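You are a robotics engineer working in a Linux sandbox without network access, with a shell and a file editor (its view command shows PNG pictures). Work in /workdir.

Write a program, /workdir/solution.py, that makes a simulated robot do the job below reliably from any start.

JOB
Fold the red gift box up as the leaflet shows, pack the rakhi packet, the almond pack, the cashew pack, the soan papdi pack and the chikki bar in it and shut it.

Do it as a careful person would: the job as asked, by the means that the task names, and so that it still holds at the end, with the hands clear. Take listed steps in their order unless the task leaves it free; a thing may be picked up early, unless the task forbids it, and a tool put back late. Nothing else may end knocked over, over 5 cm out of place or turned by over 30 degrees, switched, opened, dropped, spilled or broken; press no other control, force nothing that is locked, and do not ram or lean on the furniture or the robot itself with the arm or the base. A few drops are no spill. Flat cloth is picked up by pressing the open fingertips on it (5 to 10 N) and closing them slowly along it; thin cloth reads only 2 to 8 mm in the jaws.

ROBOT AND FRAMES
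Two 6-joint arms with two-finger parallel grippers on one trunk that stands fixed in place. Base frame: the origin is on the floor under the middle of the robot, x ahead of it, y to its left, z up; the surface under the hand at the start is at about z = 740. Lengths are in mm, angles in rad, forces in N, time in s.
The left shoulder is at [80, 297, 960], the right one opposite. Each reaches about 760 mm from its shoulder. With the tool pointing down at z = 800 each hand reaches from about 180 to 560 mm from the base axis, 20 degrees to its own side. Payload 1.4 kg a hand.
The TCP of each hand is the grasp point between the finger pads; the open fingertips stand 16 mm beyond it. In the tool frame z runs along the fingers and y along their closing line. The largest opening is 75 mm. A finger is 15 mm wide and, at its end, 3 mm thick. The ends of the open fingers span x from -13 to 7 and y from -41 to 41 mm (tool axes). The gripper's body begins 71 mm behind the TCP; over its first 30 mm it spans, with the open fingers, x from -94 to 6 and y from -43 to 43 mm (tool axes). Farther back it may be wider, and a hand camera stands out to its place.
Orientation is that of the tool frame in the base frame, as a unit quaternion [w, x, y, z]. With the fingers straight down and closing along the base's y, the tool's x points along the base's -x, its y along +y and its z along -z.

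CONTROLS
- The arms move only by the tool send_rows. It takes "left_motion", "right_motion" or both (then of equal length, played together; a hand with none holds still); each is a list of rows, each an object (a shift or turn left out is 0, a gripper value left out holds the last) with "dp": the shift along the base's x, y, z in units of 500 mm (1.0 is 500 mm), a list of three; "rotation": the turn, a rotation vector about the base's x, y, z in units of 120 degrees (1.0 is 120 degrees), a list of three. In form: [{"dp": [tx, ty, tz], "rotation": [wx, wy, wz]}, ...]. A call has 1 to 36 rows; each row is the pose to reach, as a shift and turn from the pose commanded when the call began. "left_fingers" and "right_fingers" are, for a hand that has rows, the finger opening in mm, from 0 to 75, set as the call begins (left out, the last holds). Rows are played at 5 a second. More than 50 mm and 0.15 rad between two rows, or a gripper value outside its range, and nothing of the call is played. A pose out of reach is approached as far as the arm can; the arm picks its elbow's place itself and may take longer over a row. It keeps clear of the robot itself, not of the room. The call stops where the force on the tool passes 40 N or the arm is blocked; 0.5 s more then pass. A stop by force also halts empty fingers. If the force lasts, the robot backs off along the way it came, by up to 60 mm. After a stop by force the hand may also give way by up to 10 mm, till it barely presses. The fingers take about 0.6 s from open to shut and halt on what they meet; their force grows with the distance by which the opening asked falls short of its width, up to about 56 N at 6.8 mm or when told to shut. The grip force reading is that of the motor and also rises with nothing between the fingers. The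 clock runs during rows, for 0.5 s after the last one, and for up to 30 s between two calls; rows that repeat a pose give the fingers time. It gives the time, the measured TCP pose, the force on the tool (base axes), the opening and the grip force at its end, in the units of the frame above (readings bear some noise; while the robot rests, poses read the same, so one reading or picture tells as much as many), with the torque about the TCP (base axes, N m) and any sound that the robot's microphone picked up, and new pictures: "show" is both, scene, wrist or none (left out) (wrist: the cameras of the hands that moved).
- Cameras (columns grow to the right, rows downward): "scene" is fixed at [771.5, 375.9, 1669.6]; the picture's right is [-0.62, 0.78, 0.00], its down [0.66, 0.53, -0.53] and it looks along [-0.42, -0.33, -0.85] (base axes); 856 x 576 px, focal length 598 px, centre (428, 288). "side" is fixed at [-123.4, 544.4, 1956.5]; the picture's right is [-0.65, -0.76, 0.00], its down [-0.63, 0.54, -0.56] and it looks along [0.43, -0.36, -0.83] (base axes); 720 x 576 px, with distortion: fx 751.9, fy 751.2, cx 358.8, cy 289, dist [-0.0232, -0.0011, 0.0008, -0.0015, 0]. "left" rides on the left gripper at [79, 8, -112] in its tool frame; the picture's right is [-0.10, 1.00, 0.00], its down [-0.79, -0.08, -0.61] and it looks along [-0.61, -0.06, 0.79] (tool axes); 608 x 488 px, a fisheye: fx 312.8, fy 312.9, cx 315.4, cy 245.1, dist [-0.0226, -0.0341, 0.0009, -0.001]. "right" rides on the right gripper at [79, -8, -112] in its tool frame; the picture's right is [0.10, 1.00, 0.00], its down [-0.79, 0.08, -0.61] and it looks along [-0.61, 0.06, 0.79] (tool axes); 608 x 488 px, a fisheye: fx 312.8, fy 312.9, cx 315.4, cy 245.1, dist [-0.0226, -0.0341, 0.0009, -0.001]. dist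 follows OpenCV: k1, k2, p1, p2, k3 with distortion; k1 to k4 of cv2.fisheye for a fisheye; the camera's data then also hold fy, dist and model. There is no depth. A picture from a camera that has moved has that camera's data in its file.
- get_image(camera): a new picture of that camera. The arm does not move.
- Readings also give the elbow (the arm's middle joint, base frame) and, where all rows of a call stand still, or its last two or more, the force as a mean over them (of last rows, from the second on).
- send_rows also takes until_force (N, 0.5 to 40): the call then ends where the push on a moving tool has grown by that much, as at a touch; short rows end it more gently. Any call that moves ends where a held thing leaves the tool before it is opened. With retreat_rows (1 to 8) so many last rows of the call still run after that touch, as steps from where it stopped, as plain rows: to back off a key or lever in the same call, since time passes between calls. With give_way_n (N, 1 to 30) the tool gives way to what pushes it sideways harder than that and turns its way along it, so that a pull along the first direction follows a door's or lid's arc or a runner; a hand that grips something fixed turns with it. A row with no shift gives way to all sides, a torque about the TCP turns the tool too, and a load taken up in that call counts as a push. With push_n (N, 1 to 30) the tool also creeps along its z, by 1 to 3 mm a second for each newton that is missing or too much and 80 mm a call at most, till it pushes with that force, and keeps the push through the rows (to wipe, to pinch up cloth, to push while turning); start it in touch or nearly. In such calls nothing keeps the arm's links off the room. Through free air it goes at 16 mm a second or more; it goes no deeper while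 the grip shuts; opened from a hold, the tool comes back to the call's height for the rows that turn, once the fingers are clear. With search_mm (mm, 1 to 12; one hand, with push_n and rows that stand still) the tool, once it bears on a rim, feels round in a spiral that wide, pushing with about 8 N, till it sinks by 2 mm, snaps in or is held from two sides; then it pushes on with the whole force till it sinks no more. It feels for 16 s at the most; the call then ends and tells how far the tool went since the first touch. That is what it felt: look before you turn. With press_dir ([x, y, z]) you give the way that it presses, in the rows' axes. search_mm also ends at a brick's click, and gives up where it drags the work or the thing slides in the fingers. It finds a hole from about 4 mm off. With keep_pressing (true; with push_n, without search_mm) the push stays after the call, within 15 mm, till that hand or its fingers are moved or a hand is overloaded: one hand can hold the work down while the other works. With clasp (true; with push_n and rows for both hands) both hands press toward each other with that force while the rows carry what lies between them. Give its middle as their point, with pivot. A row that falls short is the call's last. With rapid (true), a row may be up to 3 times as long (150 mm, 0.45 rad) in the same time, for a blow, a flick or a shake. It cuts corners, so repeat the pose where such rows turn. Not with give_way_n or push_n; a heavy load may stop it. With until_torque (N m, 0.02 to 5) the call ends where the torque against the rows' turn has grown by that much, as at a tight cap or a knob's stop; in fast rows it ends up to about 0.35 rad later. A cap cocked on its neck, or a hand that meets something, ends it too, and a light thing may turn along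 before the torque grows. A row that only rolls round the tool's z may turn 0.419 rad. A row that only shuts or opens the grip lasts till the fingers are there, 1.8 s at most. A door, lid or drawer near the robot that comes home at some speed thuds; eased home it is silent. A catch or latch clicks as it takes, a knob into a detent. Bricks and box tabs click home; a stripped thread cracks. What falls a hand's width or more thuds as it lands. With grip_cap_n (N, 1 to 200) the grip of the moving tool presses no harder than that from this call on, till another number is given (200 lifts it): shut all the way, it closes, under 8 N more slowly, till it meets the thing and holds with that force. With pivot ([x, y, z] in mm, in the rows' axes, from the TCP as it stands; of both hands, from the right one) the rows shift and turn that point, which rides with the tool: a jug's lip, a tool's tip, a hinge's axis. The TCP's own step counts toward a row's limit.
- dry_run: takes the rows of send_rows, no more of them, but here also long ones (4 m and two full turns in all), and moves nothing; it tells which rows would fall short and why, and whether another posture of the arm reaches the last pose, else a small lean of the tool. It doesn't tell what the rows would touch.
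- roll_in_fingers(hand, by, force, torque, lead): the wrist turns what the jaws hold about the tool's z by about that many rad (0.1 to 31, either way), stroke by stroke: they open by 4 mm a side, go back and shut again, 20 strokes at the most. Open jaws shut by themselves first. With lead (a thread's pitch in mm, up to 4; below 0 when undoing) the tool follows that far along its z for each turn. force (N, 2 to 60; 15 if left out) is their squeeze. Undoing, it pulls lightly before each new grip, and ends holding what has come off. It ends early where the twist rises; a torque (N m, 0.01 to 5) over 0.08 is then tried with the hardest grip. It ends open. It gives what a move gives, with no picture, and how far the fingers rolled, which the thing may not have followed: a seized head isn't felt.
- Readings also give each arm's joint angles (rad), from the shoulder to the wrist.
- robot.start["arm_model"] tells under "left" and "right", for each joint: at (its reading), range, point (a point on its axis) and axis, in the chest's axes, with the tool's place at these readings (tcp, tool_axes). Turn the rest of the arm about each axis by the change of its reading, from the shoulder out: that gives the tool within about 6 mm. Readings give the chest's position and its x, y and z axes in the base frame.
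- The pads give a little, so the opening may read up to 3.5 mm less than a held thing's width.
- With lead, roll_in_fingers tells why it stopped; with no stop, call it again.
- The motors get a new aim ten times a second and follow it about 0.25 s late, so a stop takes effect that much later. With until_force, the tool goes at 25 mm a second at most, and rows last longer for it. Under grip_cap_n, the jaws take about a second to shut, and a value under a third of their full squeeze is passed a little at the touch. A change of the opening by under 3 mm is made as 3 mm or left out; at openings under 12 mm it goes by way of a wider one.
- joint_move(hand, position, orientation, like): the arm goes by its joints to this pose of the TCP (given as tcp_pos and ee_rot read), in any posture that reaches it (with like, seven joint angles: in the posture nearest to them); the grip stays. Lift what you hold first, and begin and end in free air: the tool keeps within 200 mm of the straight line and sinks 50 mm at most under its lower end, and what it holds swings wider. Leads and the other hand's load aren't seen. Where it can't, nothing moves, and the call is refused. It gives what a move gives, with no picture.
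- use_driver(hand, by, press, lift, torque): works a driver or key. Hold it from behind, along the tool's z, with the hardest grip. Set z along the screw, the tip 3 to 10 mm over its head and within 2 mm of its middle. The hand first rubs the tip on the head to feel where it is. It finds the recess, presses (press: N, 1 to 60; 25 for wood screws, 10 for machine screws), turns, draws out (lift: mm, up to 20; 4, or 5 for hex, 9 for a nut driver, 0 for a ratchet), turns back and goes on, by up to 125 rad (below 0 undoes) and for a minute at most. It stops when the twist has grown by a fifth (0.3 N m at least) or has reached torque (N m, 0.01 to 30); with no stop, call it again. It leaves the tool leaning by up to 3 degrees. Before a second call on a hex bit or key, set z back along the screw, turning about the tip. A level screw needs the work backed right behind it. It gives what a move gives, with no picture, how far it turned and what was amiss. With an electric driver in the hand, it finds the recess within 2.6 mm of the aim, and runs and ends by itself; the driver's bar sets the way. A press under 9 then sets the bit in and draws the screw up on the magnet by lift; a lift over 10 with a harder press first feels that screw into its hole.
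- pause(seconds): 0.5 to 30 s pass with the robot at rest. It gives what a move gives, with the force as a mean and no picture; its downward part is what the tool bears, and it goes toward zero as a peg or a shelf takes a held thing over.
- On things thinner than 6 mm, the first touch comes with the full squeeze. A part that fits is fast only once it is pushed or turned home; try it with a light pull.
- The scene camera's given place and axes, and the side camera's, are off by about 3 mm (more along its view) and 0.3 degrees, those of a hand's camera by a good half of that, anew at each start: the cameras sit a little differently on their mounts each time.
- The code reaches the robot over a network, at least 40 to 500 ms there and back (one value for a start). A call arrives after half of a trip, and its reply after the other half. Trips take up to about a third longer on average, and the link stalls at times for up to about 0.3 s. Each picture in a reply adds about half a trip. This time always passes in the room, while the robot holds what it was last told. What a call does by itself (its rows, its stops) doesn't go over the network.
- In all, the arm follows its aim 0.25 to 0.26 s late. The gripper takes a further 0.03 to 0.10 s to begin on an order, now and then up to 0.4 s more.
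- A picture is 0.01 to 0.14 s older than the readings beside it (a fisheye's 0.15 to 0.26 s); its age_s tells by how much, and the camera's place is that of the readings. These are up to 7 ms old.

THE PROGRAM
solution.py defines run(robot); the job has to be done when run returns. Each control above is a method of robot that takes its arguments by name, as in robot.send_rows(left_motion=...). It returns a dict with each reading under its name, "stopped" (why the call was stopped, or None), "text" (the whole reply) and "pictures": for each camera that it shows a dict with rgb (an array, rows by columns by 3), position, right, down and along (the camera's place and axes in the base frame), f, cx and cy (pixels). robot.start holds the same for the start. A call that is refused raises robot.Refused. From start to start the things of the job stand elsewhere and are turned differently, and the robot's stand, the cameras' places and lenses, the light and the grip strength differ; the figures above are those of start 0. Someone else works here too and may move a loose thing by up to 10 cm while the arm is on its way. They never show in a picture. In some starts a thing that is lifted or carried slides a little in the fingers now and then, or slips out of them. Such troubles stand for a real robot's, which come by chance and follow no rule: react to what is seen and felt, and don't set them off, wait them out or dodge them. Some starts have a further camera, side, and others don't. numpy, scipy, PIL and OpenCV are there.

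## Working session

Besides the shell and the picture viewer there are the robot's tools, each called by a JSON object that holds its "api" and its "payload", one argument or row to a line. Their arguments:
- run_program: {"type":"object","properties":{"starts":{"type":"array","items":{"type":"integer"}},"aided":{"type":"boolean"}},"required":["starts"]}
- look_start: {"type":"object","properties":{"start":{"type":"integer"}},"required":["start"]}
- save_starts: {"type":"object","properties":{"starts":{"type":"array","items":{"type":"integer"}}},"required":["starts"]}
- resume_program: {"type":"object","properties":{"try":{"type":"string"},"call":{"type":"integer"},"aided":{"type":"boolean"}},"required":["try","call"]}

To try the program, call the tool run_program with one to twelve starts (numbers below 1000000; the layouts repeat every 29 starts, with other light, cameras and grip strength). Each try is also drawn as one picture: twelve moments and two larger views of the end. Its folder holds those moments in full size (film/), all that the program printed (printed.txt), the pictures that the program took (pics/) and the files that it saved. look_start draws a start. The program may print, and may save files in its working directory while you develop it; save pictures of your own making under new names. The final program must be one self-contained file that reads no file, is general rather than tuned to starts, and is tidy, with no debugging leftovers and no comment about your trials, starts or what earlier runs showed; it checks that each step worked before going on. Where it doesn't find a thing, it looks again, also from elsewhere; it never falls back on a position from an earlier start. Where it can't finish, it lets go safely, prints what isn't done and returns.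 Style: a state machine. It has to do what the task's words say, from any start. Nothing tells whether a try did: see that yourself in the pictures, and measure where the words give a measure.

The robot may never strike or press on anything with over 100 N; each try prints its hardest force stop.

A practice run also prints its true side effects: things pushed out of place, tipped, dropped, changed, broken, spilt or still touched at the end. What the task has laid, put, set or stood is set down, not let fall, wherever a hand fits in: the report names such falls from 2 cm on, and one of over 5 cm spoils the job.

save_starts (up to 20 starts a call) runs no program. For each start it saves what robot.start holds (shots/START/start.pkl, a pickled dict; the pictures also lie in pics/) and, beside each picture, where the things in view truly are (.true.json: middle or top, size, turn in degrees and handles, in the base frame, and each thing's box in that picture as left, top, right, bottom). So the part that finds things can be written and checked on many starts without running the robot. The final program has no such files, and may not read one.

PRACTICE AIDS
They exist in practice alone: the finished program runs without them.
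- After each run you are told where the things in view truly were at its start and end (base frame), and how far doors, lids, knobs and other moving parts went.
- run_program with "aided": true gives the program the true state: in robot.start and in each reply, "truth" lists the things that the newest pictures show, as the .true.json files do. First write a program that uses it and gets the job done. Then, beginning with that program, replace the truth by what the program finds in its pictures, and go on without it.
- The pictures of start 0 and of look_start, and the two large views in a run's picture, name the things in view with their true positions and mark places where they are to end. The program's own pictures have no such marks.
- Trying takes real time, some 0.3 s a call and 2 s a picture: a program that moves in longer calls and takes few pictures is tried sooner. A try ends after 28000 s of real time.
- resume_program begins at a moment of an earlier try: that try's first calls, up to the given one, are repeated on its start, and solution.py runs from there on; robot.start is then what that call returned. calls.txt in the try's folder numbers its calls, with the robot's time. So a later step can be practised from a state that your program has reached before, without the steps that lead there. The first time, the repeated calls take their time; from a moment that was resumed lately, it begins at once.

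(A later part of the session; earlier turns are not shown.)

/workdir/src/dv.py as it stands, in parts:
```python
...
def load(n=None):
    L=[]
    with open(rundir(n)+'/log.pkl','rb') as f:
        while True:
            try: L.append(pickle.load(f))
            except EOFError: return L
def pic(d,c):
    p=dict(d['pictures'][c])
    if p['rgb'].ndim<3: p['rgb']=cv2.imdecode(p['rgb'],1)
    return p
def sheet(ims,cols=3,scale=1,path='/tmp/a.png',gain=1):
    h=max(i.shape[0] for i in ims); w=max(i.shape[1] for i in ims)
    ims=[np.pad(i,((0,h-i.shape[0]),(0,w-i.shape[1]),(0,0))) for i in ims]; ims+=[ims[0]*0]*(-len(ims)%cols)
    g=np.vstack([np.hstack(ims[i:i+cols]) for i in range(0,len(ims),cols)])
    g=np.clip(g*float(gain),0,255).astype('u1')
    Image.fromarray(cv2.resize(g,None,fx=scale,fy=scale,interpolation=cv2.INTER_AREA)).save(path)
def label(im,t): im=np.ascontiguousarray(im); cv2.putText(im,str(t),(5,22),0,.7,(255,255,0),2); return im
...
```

{"api": "run_program", "payload": {
  "starts": [58,59,62,65,66,69,71,75,78,83],
  "aided": true
}}

```text
start 58: the program ran to its end; ended at 14 s after 8 calls; force stops 0; side effects: none; picture: runs/040_start58/film.png
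truly, at the start (base frame, mm): red gift box middle [366.0, 102.0, 741.0], turned -165.0 degrees; rakhi packet middle [285.0, 304.0, 751.0], turned 147.0 degrees; red gift box inside top [366.0, 101.0, 743.0], turned -165.0 degrees; almond pack middle [398.0, 281.0, 753.0], turned 14.0 degrees; cashew pack middle [406.0, 387.0, 750.0], turned -50.0 degrees; soan papdi pack middle [608.0, 286.0, 750.0], turned -35.0 degrees; chikki bar middle [496.0, -363.0, 748.0], turned 111.0 degrees; red gift box right back ear middle [272.0, -40.0, 741.0], turned to 0.0 degrees (shut 90.0, open 0.0); red gift box right side middle [242.0, 68.0, 742.0], turned to -0.0 degrees (shut 90.0, open 0.0); red gift box back wall middle [396.0, -7.0, 741.0], turned to -0.0 degrees (shut 90.0, open 0.0); red gift box inner wall middle [320.0, 269.0, 741.0], turned to 0.0 degrees (shut 90.0, open 0.0); red gift box wall top middle [328.0, 240.0, 741.0], turned to 0.0 degrees (shut 90.0, open 0.0); red gift box front wall middle [336.0, 212.0, 741.0], turned to -0.0 degrees (shut 90.0, open 0.0); red gift box right lid wing middle [312.0, -145.0, 741.0], turned to 0.0 degrees (shut 90.0, open 0.0); red gift box right front ear middle [213.0, 177.0, 742.0], turned to -0.0 degrees (shut 90.0, open 0.0); red gift box lid middle [424.0, -111.0, 741.0], turned to 0.0 degrees (shut 90.0, open 0.0)
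truly, at the end (base frame, mm): red gift box middle [366.0, 102.0, 741.0], turned -165.0 degrees; rakhi packet middle [285.0, 304.0, 751.0], turned 147.0 degrees; red gift box inside top [366.0, 101.0, 743.0], turned -165.0 degrees; almond pack middle [398.0, 281.0, 753.0], turned 14.0 degrees; cashew pack middle [406.0, 387.0, 750.0], turned -50.0 degrees; soan papdi pack middle [608.0, 286.0, 750.0], turned -35.0 degrees; chikki bar middle [496.0, -363.0, 748.0], turned 111.0 degrees; red gift box inner wall middle [320.0, 269.0, 741.0], turned to 0.0 degrees (shut 90.0, open 0.0); red gift box wall top middle [328.0, 240.0, 741.0], turned to 0.0 degrees (shut 90.0, open 0.0); red gift box front wall middle [336.0, 212.0, 741.0], turned to -0.0 degrees (shut 90.0, open 0.0); red gift box left front ear middle [459.0, 245.0, 741.0], turned to -0.0 degrees (shut 90.0, open 0.0); red gift box lid flap middle [451.0, -211.0, 741.0], turned to 0.0 degrees (shut 90.0, open 0.0); red gift box right lid wing middle [312.0, -145.0, 741.0], turned to 0.0 degrees (shut 90.0, open 0.0); red gift box right front ear middle [213.0, 177.0, 742.0], turned to -0.0 degrees (shut 90.0, open 0.0); red gift box lid middle [424.0, -111.0, 741.0], turned to 0.0 degrees (shut 90.0, open 0.0); red gift box left side middle [489.0, 136.0, 741.0], turned to 0.0 degrees (shut 90.0, open 0.0)
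truly, parts that move: red gift box right back ear turns from 90 (shut) to 0 (open) degrees: 0 at the start, 0 to 0 on the way, 0 at the end; red gift box right side turns from 90 (shut) to 0 (open) degrees: -0 at the start, -0 to -0 on the way, -0 at the end; red gift box back wall turns from 90 (shut) to 0 (open) degrees: -0 at the start, -0 to -0 on the way, -0 at the end; red gift box inner wall turns from 90 (shut) to 0 (open) degrees: 0 at the start, 0 to 0 on the way, 0 at the end; red gift box wall top turns from 90 (shut) to 0 (open) degrees: 0 at the start, 0 to 0 on the way, 0 at the end; red gift box front wall turns from 90 (shut) to 0 (open) degrees: -0 at the start, -0 to -0 on the way, -0 at the end; red gift box right lid wing turns from 90 (shut) to 0 (open) degrees: 0 at the start, 0 to 0 on the way, 0 at the end; red gift box right front ear turns from 90 (shut) to 0 (open) degrees: -0 at the start, -0 to -0 on the way, -0 at the end
t 13.6

start 59: the program ran to its end; ended at 15 s after 8 calls; force stops 0; side effects: none; picture: runs/040_start59/film.png
truly, at the start (base frame, mm): red gift box middle [479.0, 5.0, 741.0], turned 179.0 degrees; rakhi packet middle [337.0, 292.0, 748.0], turned -92.0 degrees; red gift box inside top [479.0, 3.0, 743.0], turned 179.0 degrees; almond pack middle [432.0, 383.0, 750.0], turned 160.0 degrees; cashew pack middle [711.0, 219.0, 750.0], turned -159.0 degrees; soan papdi pack middle [524.0, 281.0, 750.0], turned -178.0 degrees; chikki bar middle [322.0, -445.0, 748.0], turned -1.0 degrees; red gift box right front ear middle [352.0, 119.0, 741.0], turned to -0.0 degrees (shut 90.0, open 0.0); red gift box inner wall middle [481.0, 178.0, 741.0], turned to -0.0 degrees (shut 90.0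, open 0.0); red gift box wall top middle [481.0, 148.0, 741.0], turned to -0.0 degrees (shut 90.0, open 0.0); red gift box lid flap middle [475.0, -320.0, 741.0], turned to 0.0 degrees (shut 90.0, open 0.0); red gift box front wall middle [481.0, 118.0, 741.0], turned to -0.0 degrees (shut 90.0, open 0.0); red gift box right side middle [351.0, 7.0, 741.0], turned to 0.0 degrees (shut 90.0, open 0.0); red gift box right lid wing middle [358.0, -218.0, 741.0], turned to 0.0 degrees (shut 90.0, open 0.0); red gift box lid middle [476.0, -216.0, 741.0], turned to 0.0 degrees (shut 90.0, open 0.0); red gift box left front ear middle [608.0, 116.0, 741.0], turned to -0.0 degrees (shut 90.0, open 0.0)
truly, at the end (base frame, mm): red gift box middle [479.0, 5.0, 741.0], turned 179.0 degrees; rakhi packet middle [337.0, 292.0, 748.0], turned -92.0 degrees; red gift box inside top [479.0, 3.0, 743.0], turned 179.0 degrees; almond pack middle [432.0, 383.0, 750.0], turned 160.0 degrees; cashew pack middle [711.0, 219.0, 750.0], turned -159.0 degrees; soan papdi pack middle [524.0, 281.0, 750.0], turned -178.0 degrees; chikki bar middle [322.0, -445.0, 748.0], turned -1.0 degrees; red gift box right lid wing middle [358.0, -218.0, 741.0], turned to 0.0 degrees (shut 90.0, open 0.0); red gift box lid flap middle [475.0, -320.0, 741.0], turned to 0.0 degrees (shut 90.0, open 0.0); red gift box lid middle [476.0, -216.0, 741.0], turned to 0.0 degrees (shut 90.0, open 0.0); red gift box right front ear middle [352.0, 119.0, 741.0], turned to -0.0 degrees (shut 90.0, open 0.0); red gift box inner wall middle [481.0, 178.0, 741.0], turned to -0.0 degrees (shut 90.0, open 0.0); red gift box right back ear middle [350.0, -106.0, 741.0], turned to 0.0 degrees (shut 90.0, open 0.0);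 red gift box wall top middle [481.0, 148.0, 741.0], turned to -0.0 degrees (shut 90.0, open 0.0); red gift box front wall middle [481.0, 118.0, 741.0], turned to -0.0 degrees (shut 90.0, open 0.0); red gift box back wall middle [478.0, -108.0, 741.0], turned to -0.0 degrees (shut 90.0, open 0.0)
truly, parts that move: red gift box right front ear turns from 90 (shut) to 0 (open) degrees: -0 at the start, -0 to -0 on the way, -0 at the end; red gift box inner wall turns from 90 (shut) to 0 (open) degrees: -0 at the start, -0 to -0 on the way, -0 at the end; red gift box wall top turns from 90 (shut) to 0 (open) degrees: -0 at the start, -0 to -0 on the way, -0 at the end; red gift box lid flap turns from 90 (shut) to 0 (open) degrees: 0 at the start, 0 to 0 on the way, 0 at the end; red gift box front wall turns from 90 (shut) to 0 (open) degrees: -0 at the start, -0 to -0 on the way, -0 at the end; red gift box right side turns from 90 (shut) to 0 (open) degrees: 0 at the start, 0 to 0 on the way, 0 at the end; red gift box right lid wing turns from 90 (shut) to 0 (open) degrees: 0 at the start, 0 to 0 on the way, 0 at the end; red gift box lid turns from 90 (shut) to 0 (open) degrees: 0 at the start, 0 to 0 on the way, 0 at the end
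t 14.0

start 62: the program ran to its end; ended at 16 s after 8 calls; force stops 0; side effects: none; picture: runs/040_start62/film.png
truly, at the start (base frame, mm): red gift box middle [511.0, 121.0, 741.0], turned -166.0 degrees; rakhi packet middle [768.0, 241.0, 748.0], turned -104.0 degrees; red gift box inside top [512.0, 120.0, 743.0], turned -166.0 degrees; almond pack middle [418.0, 408.0, 750.0], turned -21.0 degrees; cashew pack middle [494.0, 289.0, 753.0], turned -11.0 degrees; soan papdi pack middle [623.0, 465.0, 750.0], turned -134.0 degrees; chikki bar middle [558.0, -393.0, 748.0], turned -139.0 degrees; red gift box inner wall middle [470.0, 289.0, 741.0], turned to 0.0 degrees (shut 90.0, open 0.0); red gift box right back ear middle [414.0, -18.0, 741.0], turned to 0.0 degrees (shut 90.0, open 0.0); red gift box wall top middle [477.0, 260.0, 741.0], turned to 0.0 degrees (shut 90.0, open 0.0); red gift box right side middle [387.0, 91.0, 741.0], turned to -0.0 degrees (shut 90.0, open 0.0); red gift box right front ear middle [360.0, 200.0, 742.0], turned to -0.0 degrees (shut 90.0, open 0.0); red gift box front wall middle [484.0, 231.0, 741.0], turned to -0.0 degrees (shut 90.0, open 0.0); red gift box right lid wing middle [451.0, -125.0, 741.0], turned to 0.0 degrees (shut 90.0, open 0.0); red gift box back wall middle [538.0, 12.0, 741.0], turned to 0.0 degrees (shut 90.0, open 0.0); red gift box left front ear middle [608.0, 261.0, 741.0], turned to -0.0 degrees (shut 90.0, open 0.0)
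truly, at the end (base frame, mm): red gift box middle [511.0, 121.0, 741.0], turned -166.0 degrees; rakhi packet middle [768.0, 241.0, 748.0], turned -104.0 degrees; red gift box inside top [512.0, 120.0, 743.0], turned -166.0 degrees; almond pack middle [418.0, 408.0, 750.0], turned -21.0 degrees; cashew pack middle [494.0, 289.0, 753.0], turned -11.0 degrees; soan papdi pack middle [623.0, 465.0, 750.0], turned -134.0 degrees; chikki bar middle [558.0, -393.0, 748.0], turned -139.0 degrees; red gift box right front ear middle [360.0, 200.0, 742.0], turned to -0.0 degrees (shut 90.0, open 0.0); red gift box inner wall middle [470.0, 289.0, 741.0], turned to 0.0 degrees (shut 90.0, open 0.0); red gift box wall top middle [477.0, 260.0, 741.0], turned to 0.0 degrees (shut 90.0, open 0.0); red gift box front wall middle [484.0, 231.0, 741.0], turned to -0.0 degrees (shut 90.0, open 0.0); red gift box right side middle [387.0, 91.0, 741.0], turned to -0.0 degrees (shut 90.0, open 0.0); red gift box right lid wing middle [451.0, -125.0, 741.0], turned to 0.0 degrees (shut 90.0, open 0.0); red gift box lid flap middle [589.0, -194.0, 741.0], turned to 0.0 degrees (shut 90.0, open 0.0); red gift box left front ear middle [608.0, 261.0, 741.0], turned to -0.0 degrees (shut 90.0, open 0.0); red gift box right back ear middle [414.0, -18.0, 741.0], turned to 0.0 degrees (shut 90.0, open 0.0)
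truly, parts that move: red gift box inner wall turns from 90 (shut) to 0 (open) degrees: 0 at the start, 0 to 0 on the way, 0 at the end; red gift box right back ear turns from 90 (shut) to 0 (open) degrees: 0 at the start, 0 to 0 on the way, 0 at the end; red gift box wall top turns from 90 (shut) to 0 (open) degrees: 0 at the start, 0 to 0 on the way, 0 at the end; red gift box right side turns from 90 (shut) to 0 (open) degrees: -0 at the start, -0 to -0 on the way, -0 at the end; red gift box right front ear turns from 90 (shut) to 0 (open) degrees: -0 at the start, -0 to -0 on the way, -0 at the end; red gift box front wall turns from 90 (shut) to 0 (open) degrees: -0 at the start, -0 to -0 on the way, -0 at the end; red gift box right lid wing turns from 90 (shut) to 0 (open) degrees: 0 at the start, 0 to 0 on the way, 0 at the end; red gift box back wall turns from 90 (shut) to 0 (open) degrees: 0 at the start, 0 to 0 on the way, 0 at the end
t 14.5

start 65: the program ran to its end; ended at 14 s after 8 calls; force stops 0; side effects: none; picture: runs/040_start65/film.png
truly, at the start (base frame, mm): red gift box middle [449.0, 114.0, 741.0], turned -164.0 degrees; rakhi packet middle [364.0, 400.0, 748.0], turned -158.0 degrees; red gift box inside top [449.0, 112.0, 743.0], turned -164.0 degrees; almond pack middle [496.0, 412.0, 750.0], turned 179.0 degrees; cashew pack middle [372.0, 296.0, 753.0], turned -99.0 degrees; soan papdi pack middle [513.0, 321.0, 752.0], turned 172.0 degrees; chikki bar middle [339.0, -257.0, 748.0], turned 132.0 degrees; red gift box inner wall middle [403.0, 280.0, 741.0], turned to 0.0 degrees (shut 90.0, open 0.0); red gift box wall top middle [411.0, 252.0, 741.0], turned to -0.0 degrees (shut 90.0, open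 0.0); red gift box right front ear middle [295.0, 188.0, 742.0], turned to -0.0 degrees (shut 90.0, open 0.0); red gift box front wall middle [419.0, 223.0, 741.0], turned to -0.0 degrees (shut 90.0, open 0.0); red gift box left front ear middle [542.0, 256.0, 742.0], turned to -0.0 degrees (shut 90.0, open 0.0); red gift box right side middle [325.0, 79.0, 741.0], turned to -0.0 degrees (shut 90.0, open 0.0); red gift box right lid wing middle [396.0, -134.0, 741.0], turned to 0.0 degrees (shut 90.0, open 0.0); red gift box lid flap middle [536.0, -199.0, 741.0], turned to 0.0 degrees (shut 90.0, open 0.0); red gift box left side middle [572.0, 148.0, 741.0], turned to 0.0 degrees (shut 90.0, open 0.0)
truly, at the end (base frame, mm): red gift box middle [449.0, 114.0, 741.0], turned -164.0 degrees; rakhi packet middle [364.0, 400.0, 748.0], turned -158.0 degrees; red gift box inside top [449.0, 112.0, 743.0], turned -164.0 degrees; almond pack middle [496.0, 412.0, 750.0], turned 179.0 degrees; cashew pack middle [372.0, 296.0, 753.0], turned -99.0 degrees; soan papdi pack middle [513.0, 321.0, 752.0], turned 172.0 degrees; chikki bar middle [339.0, -257.0, 748.0], turned 132.0 degrees; red gift box inner wall middle [403.0, 280.0, 741.0], turned to 0.0 degrees (shut 90.0, open 0.0); red gift box wall top middle [411.0, 252.0, 741.0], turned to -0.0 degrees (shut 90.0, open 0.0); red gift box right front ear middle [295.0, 188.0, 742.0], turned to -0.0 degrees (shut 90.0, open 0.0); red gift box front wall middle [419.0, 223.0, 741.0], turned to -0.0 degrees (shut 90.0, open 0.0); red gift box right lid wing middle [396.0, -134.0, 741.0], turned to 0.0 degrees (shut 90.0, open 0.0); red gift box right side middle [325.0, 79.0, 741.0], turned to -0.0 degrees (shut 90.0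, open 0.0); red gift box left front ear middle [542.0, 256.0, 742.0], turned to -0.0 degrees (shut 90.0, open 0.0); red gift box lid flap middle [536.0, -199.0, 741.0], turned to 0.0 degrees (shut 90.0, open 0.0); red gift box lid middle [508.0, -100.0, 741.0], turned to 0.0 degrees (shut 90.0, open 0.0)
truly, parts that move: red gift box inner wall turns from 90 (shut) to 0 (open) degrees: 0 at the start, 0 to 0 on the way, 0 at the end; red gift box wall top turns from 90 (shut) to 0 (open) degrees: -0 at the start, -0 to -0 on the way, -0 at the end; red gift box right front ear turns from 90 (shut) to 0 (open) degrees: -0 at the start, -0 to -0 on the way, -0 at the end; red gift box front wall turns from 90 (shut) to 0 (open) degrees: -0 at the start, -0 to -0 on the way, -0 at the end; red gift box left front ear turns from 90 (shut) to 0 (open) degrees: -0 at the start, -0 to -0 on the way, -0 at the end; red gift box right side turns from 90 (shut) to 0 (open) degrees: -0 at the start, -0 to -0 on the way, -0 at the end; red gift box right lid wing turns from 90 (shut) to 0 (open) degrees: 0 at the start, 0 to 0 on the way, 0 at the end; red gift box lid flap turns from 90 (shut) to 0 (open) degrees: 0 at the start, 0 to 0 on the way, 0 at the end
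t 13.9

start 66: the program ran to its end; ended at 14 s after 8 calls; force stops 0; side effects: none; picture: runs/040_start66/film.png
truly, at the start (base frame, mm): red gift box middle [331.0, -85.0, 741.0], turned -159.0 degrees; rakhi packet middle [543.0, 63.0, 748.0], turned 50.0 degrees; red gift box inside top [332.0, -86.0, 743.0], turned -159.0 degrees; almond pack middle [413.0, 304.0, 750.0], turned 106.0 degrees; cashew pack middle [303.0, 227.0, 750.0], turned -6.0 degrees; soan papdi pack middle [412.0, 195.0, 750.0], turned 126.0 degrees; chikki bar middle [468.0, -501.0, 748.0], turned 75.0 degrees; red gift box back wall middle [372.0, -190.0, 741.0], turned to -0.0 degrees (shut 90.0, open 0.0); red gift box right back ear middle [253.0, -236.0, 741.0], turned to 0.0 degrees (shut 90.0, open 0.0); red gift box lid middle [411.0, -291.0, 741.0], turned to 0.0 degrees (shut 90.0, open 0.0); red gift box left back ear middle [491.0, -143.0, 741.0], turned to 0.0 degrees (shut 90.0, open 0.0); red gift box inner wall middle [268.0, 76.0, 741.0], turned to -0.0 degrees (shut 90.0, open 0.0); red gift box right side middle [212.0, -132.0, 741.0], turned to 0.0 degrees (shut 90.0, open 0.0); red gift box wall top middle [279.0, 48.0, 741.0], turned to -0.0 degrees (shut 90.0, open 0.0); red gift box left side middle [450.0, -38.0, 741.0], turned to 0.0 degrees (shut 90.0, open 0.0); red gift box right lid wing middle [303.0, -337.0, 741.0], turned to 0.0 degrees (shut 90.0, open 0.0)
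truly, at the end (base frame, mm): red gift box middle [331.0, -85.0, 741.0], turned -159.0 degrees; rakhi packet middle [543.0, 63.0, 748.0], turned 50.0 degrees; red gift box inside top [332.0, -86.0, 743.0], turned -159.0 degrees; almond pack middle [413.0, 304.0, 750.0], turned 106.0 degrees; cashew pack middle [303.0, 227.0, 750.0], turned -6.0 degrees; soan papdi pack middle [412.0, 195.0, 750.0], turned 126.0 degrees; chikki bar middle [468.0, -501.0, 748.0], turned 75.0 degrees; red gift box right lid wing middle [303.0, -337.0, 741.0], turned to 0.0 degrees (shut 90.0, open 0.0); red gift box lid middle [411.0, -291.0, 741.0], turned to 0.0 degrees (shut 90.0, open 0.0); red gift box right back ear middle [253.0, -236.0, 741.0], turned to 0.0 degrees (shut 90.0, open 0.0); red gift box back wall middle [372.0, -190.0, 741.0], turned to -0.0 degrees (shut 90.0, open 0.0); red gift box lid flap middle [449.0, -387.0, 741.0], turned to 0.0 degrees (shut 90.0, open 0.0); red gift box right side middle [212.0, -132.0, 741.0], turned to 0.0 degrees (shut 90.0, open 0.0); red gift box left lid wing middle [522.0, -251.0, 741.0], turned to 0.0 degrees (shut 90.0, open 0.0); red gift box inner wall middle [268.0, 76.0, 741.0], turned to -0.0 degrees (shut 90.0, open 0.0); red gift box left back ear middle [491.0, -143.0, 741.0], turned to 0.0 degrees (shut 90.0, open 0.0)
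truly, parts that move: red gift box back wall turns from 90 (shut) to 0 (open) degrees: -0 at the start, -0 to -0 on the way, -0 at the end; red gift box right back ear turns from 90 (shut) to 0 (open) degrees: 0 at the start, 0 to 0 on the way, 0 at the end; red gift box lid turns from 90 (shut) to 0 (open) degrees: 0 at the start, 0 to 0 on the way, 0 at the end; red gift box left back ear turns from 90 (shut) to 0 (open) degrees: 0 at the start, 0 to 0 on the way, 0 at the end; red gift box inner wall turns from 90 (shut) to 0 (open) degrees: -0 at the start, -0 to -0 on the way, -0 at the end; red gift box right side turns from 90 (shut) to 0 (open) degrees: 0 at the start, 0 to 0 on the way, 0 at the end; red gift box wall top turns from 90 (shut) to 0 (open) degrees: -0 at the start, -0 to -0 on the way, -0 at the end; red gift box left side turns from 90 (shut) to 0 (open) degrees: 0 at the start, 0 to 0 on the way, 0 at the end
t 12.9

start 69: the program ran to its end; ended at 19 s after 8 calls; force stops 0; side effects: none; picture: runs/040_start69/film.png
truly, at the start (base frame, mm): red gift box middle [498.0, 4.0, 742.0], turned 142.0 degrees; rakhi packet middle [706.0, 250.0, 748.0], turned 27.0 degrees; red gift box inside top [497.0, 3.0, 743.0], turned 142.0 degrees; almond pack middle [370.0, 219.0, 750.0], turned -59.0 degrees; cashew pack middle [473.0, 288.0, 750.0], turned -145.0 degrees; soan papdi pack middle [461.0, 400.0, 750.0], turned -166.0 degrees; chikki bar middle [580.0, -465.0, 748.0], turned 11.0 degrees; red gift box lid flap middle [296.0, -251.0, 742.0], turned to -0.0 degrees (shut 90.0, open 0.0); red gift box left lid wing middle [451.0, -245.0, 742.0], turned to 0.0 degrees (shut 90.0, open 0.0); red gift box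 lid middle [361.0, -169.0, 742.0], turned to 0.1 degrees (shut 90.0, open 0.0); red gift box right lid wing middle [266.0, -99.0, 742.0], turned to 0.0 degrees (shut 90.0, open 0.0); red gift box left back ear middle [528.0, -163.0, 742.0], turned to -0.0 degrees (shut 90.0, open 0.0); red gift box back wall middle [428.0, -85.0, 742.0], turned to -0.1 degrees (shut 90.0, open 0.0)
truly, at the end (base frame, mm): red gift box middle [498.0, 4.0, 742.0], turned 142.0 degrees; rakhi packet middle [706.0, 250.0, 748.0], turned 27.0 degrees; red gift box inside top [497.0, 3.0, 743.0], turned 142.0 degrees; almond pack middle [370.0, 219.0, 750.0], turned -59.0 degrees; cashew pack middle [473.0, 288.0, 750.0], turned -145.0 degrees; soan papdi pack middle [461.0, 400.0, 750.0], turned -166.0 degrees; chikki bar middle [580.0, -465.0, 748.0], turned 11.0 degrees; red gift box lid flap middle [296.0, -251.0, 742.0], turned to -0.0 degrees (shut 90.0, open 0.0); red gift box lid middle [361.0, -169.0, 742.0], turned to 0.1 degrees (shut 90.0, open 0.0); red gift box left lid wing middle [451.0, -245.0, 742.0], turned to 0.0 degrees (shut 90.0, open 0.0); red gift box right front ear middle [467.0, 172.0, 742.0], turned to -0.0 degrees (shut 90.0, open 0.0); red gift box right lid wing middle [266.0, -99.0, 742.0], turned to 0.0 degrees (shut 90.0, open 0.0); red gift box right side middle [397.0, 84.0, 742.0], turned to -0.0 degrees (shut 90.0, open 0.0); red gift box back wall middle [428.0, -85.0, 742.0], turned to -0.1 degrees (shut 90.0, open 0.0); red gift box left back ear middle [528.0, -163.0, 742.0], turned to -0.0 degrees (shut 90.0, open 0.0); red gift box right back ear middle [328.0, -5.0, 742.0], turned to -0.0 degrees (shut 90.0, open 0.0)
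truly, parts that move: red gift box lid flap turns from 90 (shut) to 0 (open) degrees: -0 at the start, -0 to -0 on the way, -0 at the end; red gift box left lid wing turns from 90 (shut) to 0 (open) degrees: 0 at the start, 0 to 0 on the way, 0 at the end; red gift box lid turns from 90 (shut) to 0 (open) degrees: 0.1 at the start, 0.1 to 0.1 on the way, 0.1 at the end; red gift box right lid wing turns from 90 (shut) to 0 (open) degrees: 0 at the start, 0 to 0 on the way, 0 at the end; red gift box left back ear turns from 90 (shut) to 0 (open) degrees: -0 at the start, -0 to -0 on the way, -0 at the end; red gift box back wall turns from 90 (shut) to 0 (open) degrees: -0.1 at the start, -0.1 to -0.1 on the way, -0.1 at the end; red gift box right side turns from 90 (shut) to 0 (open) degrees: -0 at the start, -0 to -0 on the way, -0 at the end; red gift box right front ear turns from 90 (shut) to 0 (open) degrees: -0 at the start, -0 to -0 on the way, -0 at the end
t 17.7

start 71: the program ran to its end; ended at 15 s after 8 calls; force stops 0; side effects: none; picture: runs/040_start71/film.png
truly, at the start (base frame, mm): red gift box middle [525.0, 55.0, 741.0], turned 149.0 degrees; rakhi packet middle [400.0, 338.0, 748.0], turned -105.0 degrees; red gift box inside top [525.0, 53.0, 743.0], turned 149.0 degrees; almond pack middle [651.0, 414.0, 750.0], turned 43.0 degrees; cashew pack middle [538.0, 356.0, 750.0], turned -1.0 degrees; soan papdi pack middle [699.0, 310.0, 750.0], turned 164.0 degrees; chikki bar middle [586.0, -294.0, 748.0], turned 106.0 degrees; red gift box lid flap middle [356.0, -222.0, 741.0], turned to 0.0 degrees (shut 90.0, open 0.0); red gift box right front ear middle [475.0, 218.0, 741.0], turned to -0.0 degrees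 (shut 90.0, open 0.0); red gift box right side middle [416.0, 122.0, 741.0], turned to 0.0 degrees (shut 90.0, open 0.0); red gift box lid middle [410.0, -134.0, 741.0], turned to -0.0 degrees (shut 90.0, open 0.0); red gift box left lid wing middle [509.0, -198.0, 741.0], turned to 0.0 degrees (shut 90.0, open 0.0); red gift box right lid wing middle [308.0, -75.0, 741.0], turned to 0.0 degrees (shut 90.0, open 0.0); red gift box right back ear middle [357.0, 26.0, 741.0], turned to 0.0 degrees (shut 90.0, open 0.0); red gift box front wall middle [585.0, 151.0, 741.0], turned to -0.0 degrees (shut 90.0, open 0.0); red gift box wall top middle [600.0, 177.0, 741.0], turned to -0.0 degrees (shut 90.0, open 0.0)
truly, at the end (base frame, mm): red gift box middle [525.0, 55.0, 741.0], turned 149.0 degrees; rakhi packet middle [400.0, 338.0, 748.0], turned -105.0 degrees; red gift box inside top [525.0, 53.0, 743.0], turned 149.0 degrees; almond pack middle [651.0, 414.0, 750.0], turned 43.0 degrees; cashew pack middle [538.0, 356.0, 750.0], turned -1.0 degrees; soan papdi pack middle [699.0, 310.0, 750.0], turned 164.0 degrees; chikki bar middle [586.0, -294.0, 748.0], turned 106.0 degrees; red gift box lid flap middle [356.0, -222.0, 741.0], turned to 0.0 degrees (shut 90.0, open 0.0); red gift box right front ear middle [475.0, 218.0, 741.0], turned to -0.0 degrees (shut 90.0, open 0.0); red gift box lid middle [410.0, -134.0, 741.0], turned to -0.0 degrees (shut 90.0, open 0.0); red gift box right side middle [416.0, 122.0, 741.0], turned to 0.0 degrees (shut 90.0, open 0.0); red gift box left lid wing middle [509.0, -198.0, 741.0], turned to 0.0 degrees (shut 90.0, open 0.0); red gift box right lid wing middle [308.0, -75.0, 741.0], turned to 0.0 degrees (shut 90.0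, open 0.0); red gift box right back ear middle [357.0, 26.0, 741.0], turned to 0.0 degrees (shut 90.0, open 0.0); red gift box front wall middle [585.0, 151.0, 741.0], turned to -0.0 degrees (shut 90.0, open 0.0); red gift box back wall middle [466.0, -42.0, 741.0], turned to -0.0 degrees (shut 90.0, open 0.0)
truly, parts that move: red gift box lid flap turns from 90 (shut) to 0 (open) degrees: 0 at the start, 0 to 0 on the way, 0 at the end; red gift box right front ear turns from 90 (shut) to 0 (open) degrees: -0 at the start, -0 to -0 on the way, -0 at the end; red gift box right side turns from 90 (shut) to 0 (open) degrees: 0 at the start, 0 to 0 on the way, 0 at the end; red gift box lid turns from 90 (shut) to 0 (open) degrees: -0 at the start, -0 to -0 on the way, -0 at the end; red gift box left lid wing turns from 90 (shut) to 0 (open) degrees: 0 at the start, 0 to 0 on the way, 0 at the end; red gift box right lid wing turns from 90 (shut) to 0 (open) degrees: 0 at the start, 0 to 0 on the way, 0 at the end; red gift box right back ear turns from 90 (shut) to 0 (open) degrees: 0 at the start, 0 to 0 on the way, 0 at the end; red gift box front wall turns from 90 (shut) to 0 (open) degrees: -0 at the start, -0 to -0 on the way, -0 at the end
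t 14.2

start 75: the program ran to its end; ended at 22 s after 9 calls; force stops 0; side effects: none; picture: runs/040_start75/film.png
truly, at the start (base frame, mm): red gift box middle [428.0, 186.0, 742.0], turned -160.0 degrees; rakhi packet middle [499.0, 490.0, 748.0], turned 34.0 degrees; red gift box inside top [428.0, 185.0, 743.0], turned -160.0 degrees; almond pack middle [330.0, 349.0, 753.0], turned 174.0 degrees; cashew pack middle [604.0, 381.0, 750.0], turned 168.0 degrees; soan papdi pack middle [320.0, 506.0, 750.0], turned -42.0 degrees; chikki bar middle [504.0, -246.0, 748.0], turned 13.0 degrees; red gift box right back ear middle [345.0, 37.0, 741.0], turned to 0.0 degrees (shut 90.0, open 0.0); red gift box right side middle [307.0, 143.0, 741.0], turned to 0.0 degrees (shut 90.0, open 0.0); red gift box right lid wing middle [393.0, -65.0, 741.0], turned to 0.0 degrees (shut 90.0, open 0.0); red gift box inner wall middle [369.0, 349.0, 741.0], turned to 0.0 degrees (shut 90.0, open 0.0); red gift box wall top middle [379.0, 321.0, 741.0], turned to -0.0 degrees (shut 90.0, open 0.0); red gift box back wall middle [466.0, 80.0, 741.0], turned to 0.0 degrees (shut 90.0, open 0.0); red gift box front wall middle [389.0, 293.0, 741.0], turned to -0.0 degrees (shut 90.0, open 0.0); red gift box lid middle [503.0, -22.0, 741.0], turned to 0.0 degrees (shut 90.0, open 0.0); red gift box right front ear middle [269.0, 249.0, 742.0], turned to -0.0 degrees (shut 90.0, open 0.0)
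truly, at the end (base frame, mm): red gift box middle [428.0, 186.0, 742.0], turned -160.0 degrees; rakhi packet middle [499.0, 490.0, 748.0], turned 34.0 degrees; red gift box inside top [428.0, 185.0, 743.0], turned -160.0 degrees; almond pack middle [330.0, 349.0, 753.0], turned 174.0 degrees; cashew pack middle [604.0, 381.0, 750.0], turned 168.0 degrees; soan papdi pack middle [320.0, 506.0, 750.0], turned -42.0 degrees; chikki bar middle [504.0, -246.0, 748.0], turned 13.0 degrees; red gift box wall top middle [379.0, 321.0, 741.0], turned to -0.0 degrees (shut 90.0, open 0.0); red gift box front wall middle [389.0, 293.0, 741.0], turned to -0.0 degrees (shut 90.0, open 0.0); red gift box inner wall middle [369.0, 349.0, 741.0], turned to 0.0 degrees (shut 90.0, open 0.0); red gift box right front ear middle [269.0, 249.0, 742.0], turned to -0.0 degrees (shut 90.0, open 0.0); red gift box right side middle [307.0, 143.0, 741.0], turned to 0.0 degrees (shut 90.0, open 0.0); red gift box left front ear middle [510.0, 336.0, 742.0], turned to -0.0 degrees (shut 90.0, open 0.0); red gift box left side middle [548.0, 230.0, 742.0], turned to -0.0 degrees (shut 90.0, open 0.0); red gift box right lid wing middle [393.0, -65.0, 741.0], turned to 0.0 degrees (shut 90.0, open 0.0); red gift box back wall middle [466.0, 80.0, 741.0], turned to 0.0 degrees (shut 90.0, open 0.0)
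truly, parts that move: red gift box right back ear turns from 90 (shut) to 0 (open) degrees: 0 at the start, 0 to 0 on the way, 0 at the end; red gift box right side turns from 90 (shut) to 0 (open) degrees: 0 at the start, 0 to 0 on the way, 0 at the end; red gift box right lid wing turns from 90 (shut) to 0 (open) degrees: 0 at the start, 0 to 0 on the way, 0 at the end; red gift box inner wall turns from 90 (shut) to 0 (open) degrees: 0 at the start, 0 to 0 on the way, 0 at the end; red gift box wall top turns from 90 (shut) to 0 (open) degrees: -0 at the start, -0 to -0 on the way, -0 at the end; red gift box back wall turns from 90 (shut) to 0 (open) degrees: 0 at the start, 0 to 0 on the way, 0 at the end; red gift box front wall turns from 90 (shut) to 0 (open) degrees: -0 at the start, -0 to -0 on the way, -0 at the end; red gift box lid turns from 90 (shut) to 0 (open) degrees: 0 at the start, 0 to 0 on the way, 0 at the end
t 20.2

start 78: the program ran to its end; ended at 18 s after 8 calls; force stops 0; side effects: none; picture: runs/040_start78/film.png
truly, at the start (base frame, mm): red gift box middle [445.0, -209.0, 742.0], turned 20.0 degrees; rakhi packet middle [378.0, 416.0, 748.0], turned -30.0 degrees; red gift box inside top [445.0, -208.0, 743.0], turned 20.0 degrees; almond pack middle [406.0, 214.0, 750.0], turned 129.0 degrees; cashew pack middle [561.0, 291.0, 750.0], turned -29.0 degrees; soan papdi pack middle [531.0, 171.0, 750.0], turned -18.0 degrees; chikki bar middle [344.0, -427.0, 748.0], turned -56.0 degrees; red gift box left back ear middle [286.0, -149.0, 742.0], turned to -0.0 degrees (shut 90.0, open 0.0); red gift box left side middle [325.0, -254.0, 742.0], turned to -0.0 degrees (shut 90.0, open 0.0); red gift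 box back wall middle [406.0, -103.0, 742.0], turned to -0.1 degrees (shut 90.0, open 0.0); red gift box left lid wing middle [257.0, -40.0, 742.0], turned to 0.0 degrees (shut 90.0, open 0.0); red gift box lid middle [368.0, -2.0, 742.0], turned to 0.1 degrees (shut 90.0, open 0.0); red gift box left front ear middle [365.0, -360.0, 742.0], turned to -0.0 degrees (shut 90.0, open 0.0); red gift box front wall middle [485.0, -316.0, 742.0], turned to -0.0 degrees (shut 90.0, open 0.0); red gift box right back ear middle [526.0, -59.0, 742.0], turned to -0.0 degrees (shut 90.0, open 0.0); red gift box right side middle [566.0, -165.0, 742.0], turned to -0.0 degrees (shut 90.0, open 0.0)
truly, at the end (base frame, mm): red gift box middle [445.0, -209.0, 742.0], turned 20.0 degrees; rakhi packet middle [378.0, 416.0, 748.0], turned -30.0 degrees; red gift box inside top [445.0, -208.0, 743.0], turned 20.0 degrees; almond pack middle [406.0, 214.0, 750.0], turned 129.0 degrees; cashew pack middle [561.0, 291.0, 750.0], turned -29.0 degrees; soan papdi pack middle [531.0, 171.0, 750.0], turned -18.0 degrees; chikki bar middle [344.0, -427.0, 748.0], turned -56.0 degrees; red gift box left side middle [325.0, -254.0, 742.0], turned to -0.0 degrees (shut 90.0, open 0.0); red gift box left front ear middle [365.0, -360.0, 742.0], turned to -0.0 degrees (shut 90.0, open 0.0); red gift box left back ear middle [286.0, -149.0, 742.0], turned to -0.0 degrees (shut 90.0, open 0.0); red gift box front wall middle [485.0, -316.0, 742.0], turned to -0.0 degrees (shut 90.0, open 0.0); red gift box wall top middle [496.0, -344.0, 742.0], turned to -0.0 degrees (shut 90.0, open 0.0); red gift box inner wall middle [506.0, -371.0, 742.0], turned to 0.0 degrees (shut 90.0, open 0.0); red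 gift box lid flap middle [332.0, 95.0, 742.0], turned to -0.0 degrees (shut 90.0, open 0.0); red gift box back wall middle [406.0, -103.0, 742.0], turned to -0.1 degrees (shut 90.0, open 0.0); red gift box left lid wing middle [257.0, -40.0, 742.0], turned to 0.0 degrees (shut 90.0, open 0.0)
truly, parts that move: red gift box left back ear turns from 90 (shut) to 0 (open) degrees: -0 at the start, -0 to -0 on the way, -0 at the end; red gift box left side turns from 90 (shut) to 0 (open) degrees: -0 at the start, -0 to -0 on the way, -0 at the end; red gift box back wall turns from 90 (shut) to 0 (open) degrees: -0.1 at the start, -0.1 to -0.1 on the way, -0.1 at the end; red gift box left lid wing turns from 90 (shut) to 0 (open) degrees: 0 at the start, 0 to 0 on the way, 0 at the end; red gift box lid turns from 90 (shut) to 0 (open) degrees: 0.1 at the start, 0.1 to 0.1 on the way, 0.1 at the end; red gift box left front ear turns from 90 (shut) to 0 (open) degrees: -0 at the start, -0 to -0 on the way, -0 at the end; red gift box front wall turns from 90 (shut) to 0 (open) degrees: -0 at the start, -0 to -0 on the way, -0 at the end; red gift box right back ear turns from 90 (shut) to 0 (open) degrees: -0 at the start, -0 to -0 on the way, -0 at the end
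t 16.4

start 83: the program ran to its end; ended at 21 s after 8 calls; force stops 0; side effects: none; picture: runs/040_start83/film.png
truly, at the start (base frame, mm): red gift box middle [495.0, -93.0, 741.0], turned 166.0 degrees; rakhi packet middle [459.0, 185.0, 748.0], turned 9.0 degrees; red gift box inside top [495.0, -94.0, 743.0], turned 166.0 degrees; almond pack middle [574.0, 237.0, 750.0], turned -61.0 degrees; cashew pack middle [666.0, 167.0, 750.0], turned -101.0 degrees; soan papdi pack middle [329.0, 216.0, 750.0], turned -28.0 degrees; chikki bar middle [426.0, -522.0, 748.0], turned 150.0 degrees; red gift box lid flap middle [418.0, -408.0, 741.0], turned to 0.0 degrees (shut 90.0, open 0.0); red gift box right lid wing middle [327.0, -283.0, 741.0], turned to 0.0 degrees (shut 90.0, open 0.0); red gift box lid middle [442.0, -308.0, 741.0], turned to 0.0 degrees (shut 90.0, open 0.0); red gift box right back ear middle [344.0, -172.0, 741.0], turned to 0.0 degrees (shut 90.0, open 0.0); red gift box left lid wing middle [556.0, -339.0, 741.0], turned to 0.0 degrees (shut 90.0, open 0.0); red gift box back wall middle [468.0, -203.0, 741.0], turned to -0.0 degrees (shut 90.0, open 0.0)
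truly, at the end (base frame, mm): red gift box middle [495.0, -93.0, 741.0], turned 166.0 degrees; rakhi packet middle [459.0, 185.0, 748.0], turned 9.0 degrees; red gift box inside top [495.0, -94.0, 743.0], turned 166.0 degrees; almond pack middle [574.0, 237.0, 750.0], turned -61.0 degrees; cashew pack middle [666.0, 167.0, 750.0], turned -101.0 degrees; soan papdi pack middle [329.0, 216.0, 750.0], turned -28.0 degrees; chikki bar middle [426.0, -522.0, 748.0], turned 150.0 degrees; red gift box right lid wing middle [327.0, -283.0, 741.0], turned to 0.0 degrees (shut 90.0, open 0.0); red gift box lid middle [442.0, -308.0, 741.0], turned to 0.0 degrees (shut 90.0, open 0.0); red gift box right back ear middle [344.0, -172.0, 741.0], turned to 0.0 degrees (shut 90.0, open 0.0); red gift box lid flap middle [418.0, -408.0, 741.0], turned to 0.0 degrees (shut 90.0, open 0.0); red gift box back wall middle [468.0, -203.0, 741.0], turned to -0.0 degrees (shut 90.0, open 0.0); red gift box left lid wing middle [556.0, -339.0, 741.0], turned to 0.0 degrees (shut 90.0, open 0.0); red gift box right side middle [371.0, -62.0, 741.0], turned to 0.0 degrees (shut 90.0, open 0.0); red gift box right front ear middle [397.0, 47.0, 741.0], turned to -0.0 degrees (shut 90.0, open 0.0); red gift box left back ear middle [593.0, -232.0, 741.0], turned to 0.0 degrees (shut 90.0, open 0.0)
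truly, parts that move: red gift box lid flap turns from 90 (shut) to 0 (open) degrees: 0 at the start, 0 to 0 on the way, 0 at the end; red gift box right lid wing turns from 90 (shut) to 0 (open) degrees: 0 at the start, 0 to 0 on the way, 0 at the end; red gift box lid turns from 90 (shut) to 0 (open) degrees: 0 at the start, 0 to 0 on the way, 0 at the end; red gift box right back ear turns from 90 (shut) to 0 (open) degrees: 0 at the start, 0 to 0 on the way, 0 at the end; red gift box left lid wing turns from 90 (shut) to 0 (open) degrees: 0 at the start, 0 to 0 on the way, 0 at the end; red gift box back wall turns from 90 (shut) to 0 (open) degrees: -0 at the start, -0 to -0 on the way, -0 at the end; red gift box right front ear turns from 90 (shut) to 0 (open) degrees: -0 at the start, -0 to -0 on the way, -0 at the end; red gift box inner wall turns from 90 (shut) to 0 (open) degrees: -0 at the start, -0 to -0 on the way, -0 at the end
t 18.8
```

```bash
cd /workdir/src; ls -la --time-style=full-iso ../runs/040_*/log.pkl | cut -c30-; grep -h see ../runs/040_start{58,69,71}/out.txt | cut -c1-100; cat > /tmp/v.py <<'E'
from dv import *
L=load('40_69'); ims=[]
for d in L[1:]:
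    for c in d['pictures']: ims.append(label(pic(d,c)['rgb'][:,:],c))
sheet([cv2.resize(i,(608,int(608*i.shape[0]/i.shape[1]))) for i in ims],3,.9)
E
PYTHONPATH=$PYTHONPATH:. python3 /tmp/v.py
```

```text
807 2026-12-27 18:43:15.017233920 +0000 ../runs/040_start58/log.pkl
157 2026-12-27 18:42:54.441234844 +0000 ../runs/040_start59/log.pkl
690 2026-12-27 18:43:19.465233720 +0000 ../runs/040_start62/log.pkl
667 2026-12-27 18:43:02.241234493 +0000 ../runs/040_start65/log.pkl
595 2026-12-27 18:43:31.989233157 +0000 ../runs/040_start66/log.pkl
013 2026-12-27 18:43:22.517233583 +0000 ../runs/040_start69/log.pkl
278 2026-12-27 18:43:27.965233338 +0000 ../runs/040_start71/log.pkl
102 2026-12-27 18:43:03.397234442 +0000 ../runs/040_start75/log.pkl
361 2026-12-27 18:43:19.537233717 +0000 ../runs/040_start78/log.pkl
811 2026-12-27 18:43:03.965234416 +0000 ../runs/040_start83/log.pkl
0 see scene 1.0 251 [-0.3 -0.4] 0.3 
0 see side 0.99 223 [-0.4 -0.5] 0.2 
0 see left 0.99 243 [-0.5 -0.5] 0.2 
0 see right 0.97 245 [-0.2 -0.5] 0.2 
2 see left 0.98 115 [-0.3 -0.5] 0.2 
3 see left 0.99 118 [-0.4 -0.5] 0.2 
4 see left 0.98 257 [-0.5 -0.5] 0.2 
5 see right 0.99 179 [-0.5 -0.7] 0.3 
6 see right 0.97 118 [-0.5 -0.5] 0.3 
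7 see right 0.98 207 [-0.6 -0.4] 0.3 
8 see scene 1.0 218 [-0.7 -0.4] 0.3 
9 see side 0.98 295 [-0.7 -0.4] 0.3 
0 see scene 0.99 319 [-0.4 -0.5] -0.5 
0 see side 0.99 324 [ 0.1 -0.4] -0.4 
0 see left 0.57 189 [ 0.2 -0.5] -0.4 
0 see right 0.96 228 [ 0.  -0.4] -0.5 
2 see left 0.99 246 [0.2 0.1] -0.5 
3 see left 0.99 162 [ 0.3 -0.3] -0.5 
4 see left 0.9 194 [ 0.2 -0.4] -0.5 
5 see right 0.99 247 [-0.1 -0.4] -0.5 
6 see right 0.99 167 [-0.  -0.4] -0.5 
7 see right 0.93 277 [-0.1 -0.5] -0.5 
8 see scene 0.99 234 [-0.1 -0.5] -0.5 
9 see side 0.99 293 [-0.  -0.5] -0.5 
0 see scene 0.99 325 [-0.2 -0.6] -0.1 
0 see side 0.94 251 [-0.2 -0.5] -0.2 
0 see left 0.97 279 [-0.1 -0.6] -0.2 
0 see right 0.94 231 [-0.1 -0.6] -0.2 
2 see left 0.99 293 [-0.1 -0.7] -0.3 
3 see left 0.97 195 [-0.1 -0.6] -0.3 
4 see left 0.92 266 [-0.2 -0.7] -0.3 
5 see right 0.99 260 [-0.4 -0.6] -0.3 
6 see right 0.99 180 [-0.4 -0.6] -0.3 
7 see right 0.96 274 [-0.4 -0.6] -0.3 
8 see scene 0.99 324 [-0.4 -0.7] -0.3 
9 see side 0.93 224 [-0.4 -0.7] -0.3 
```

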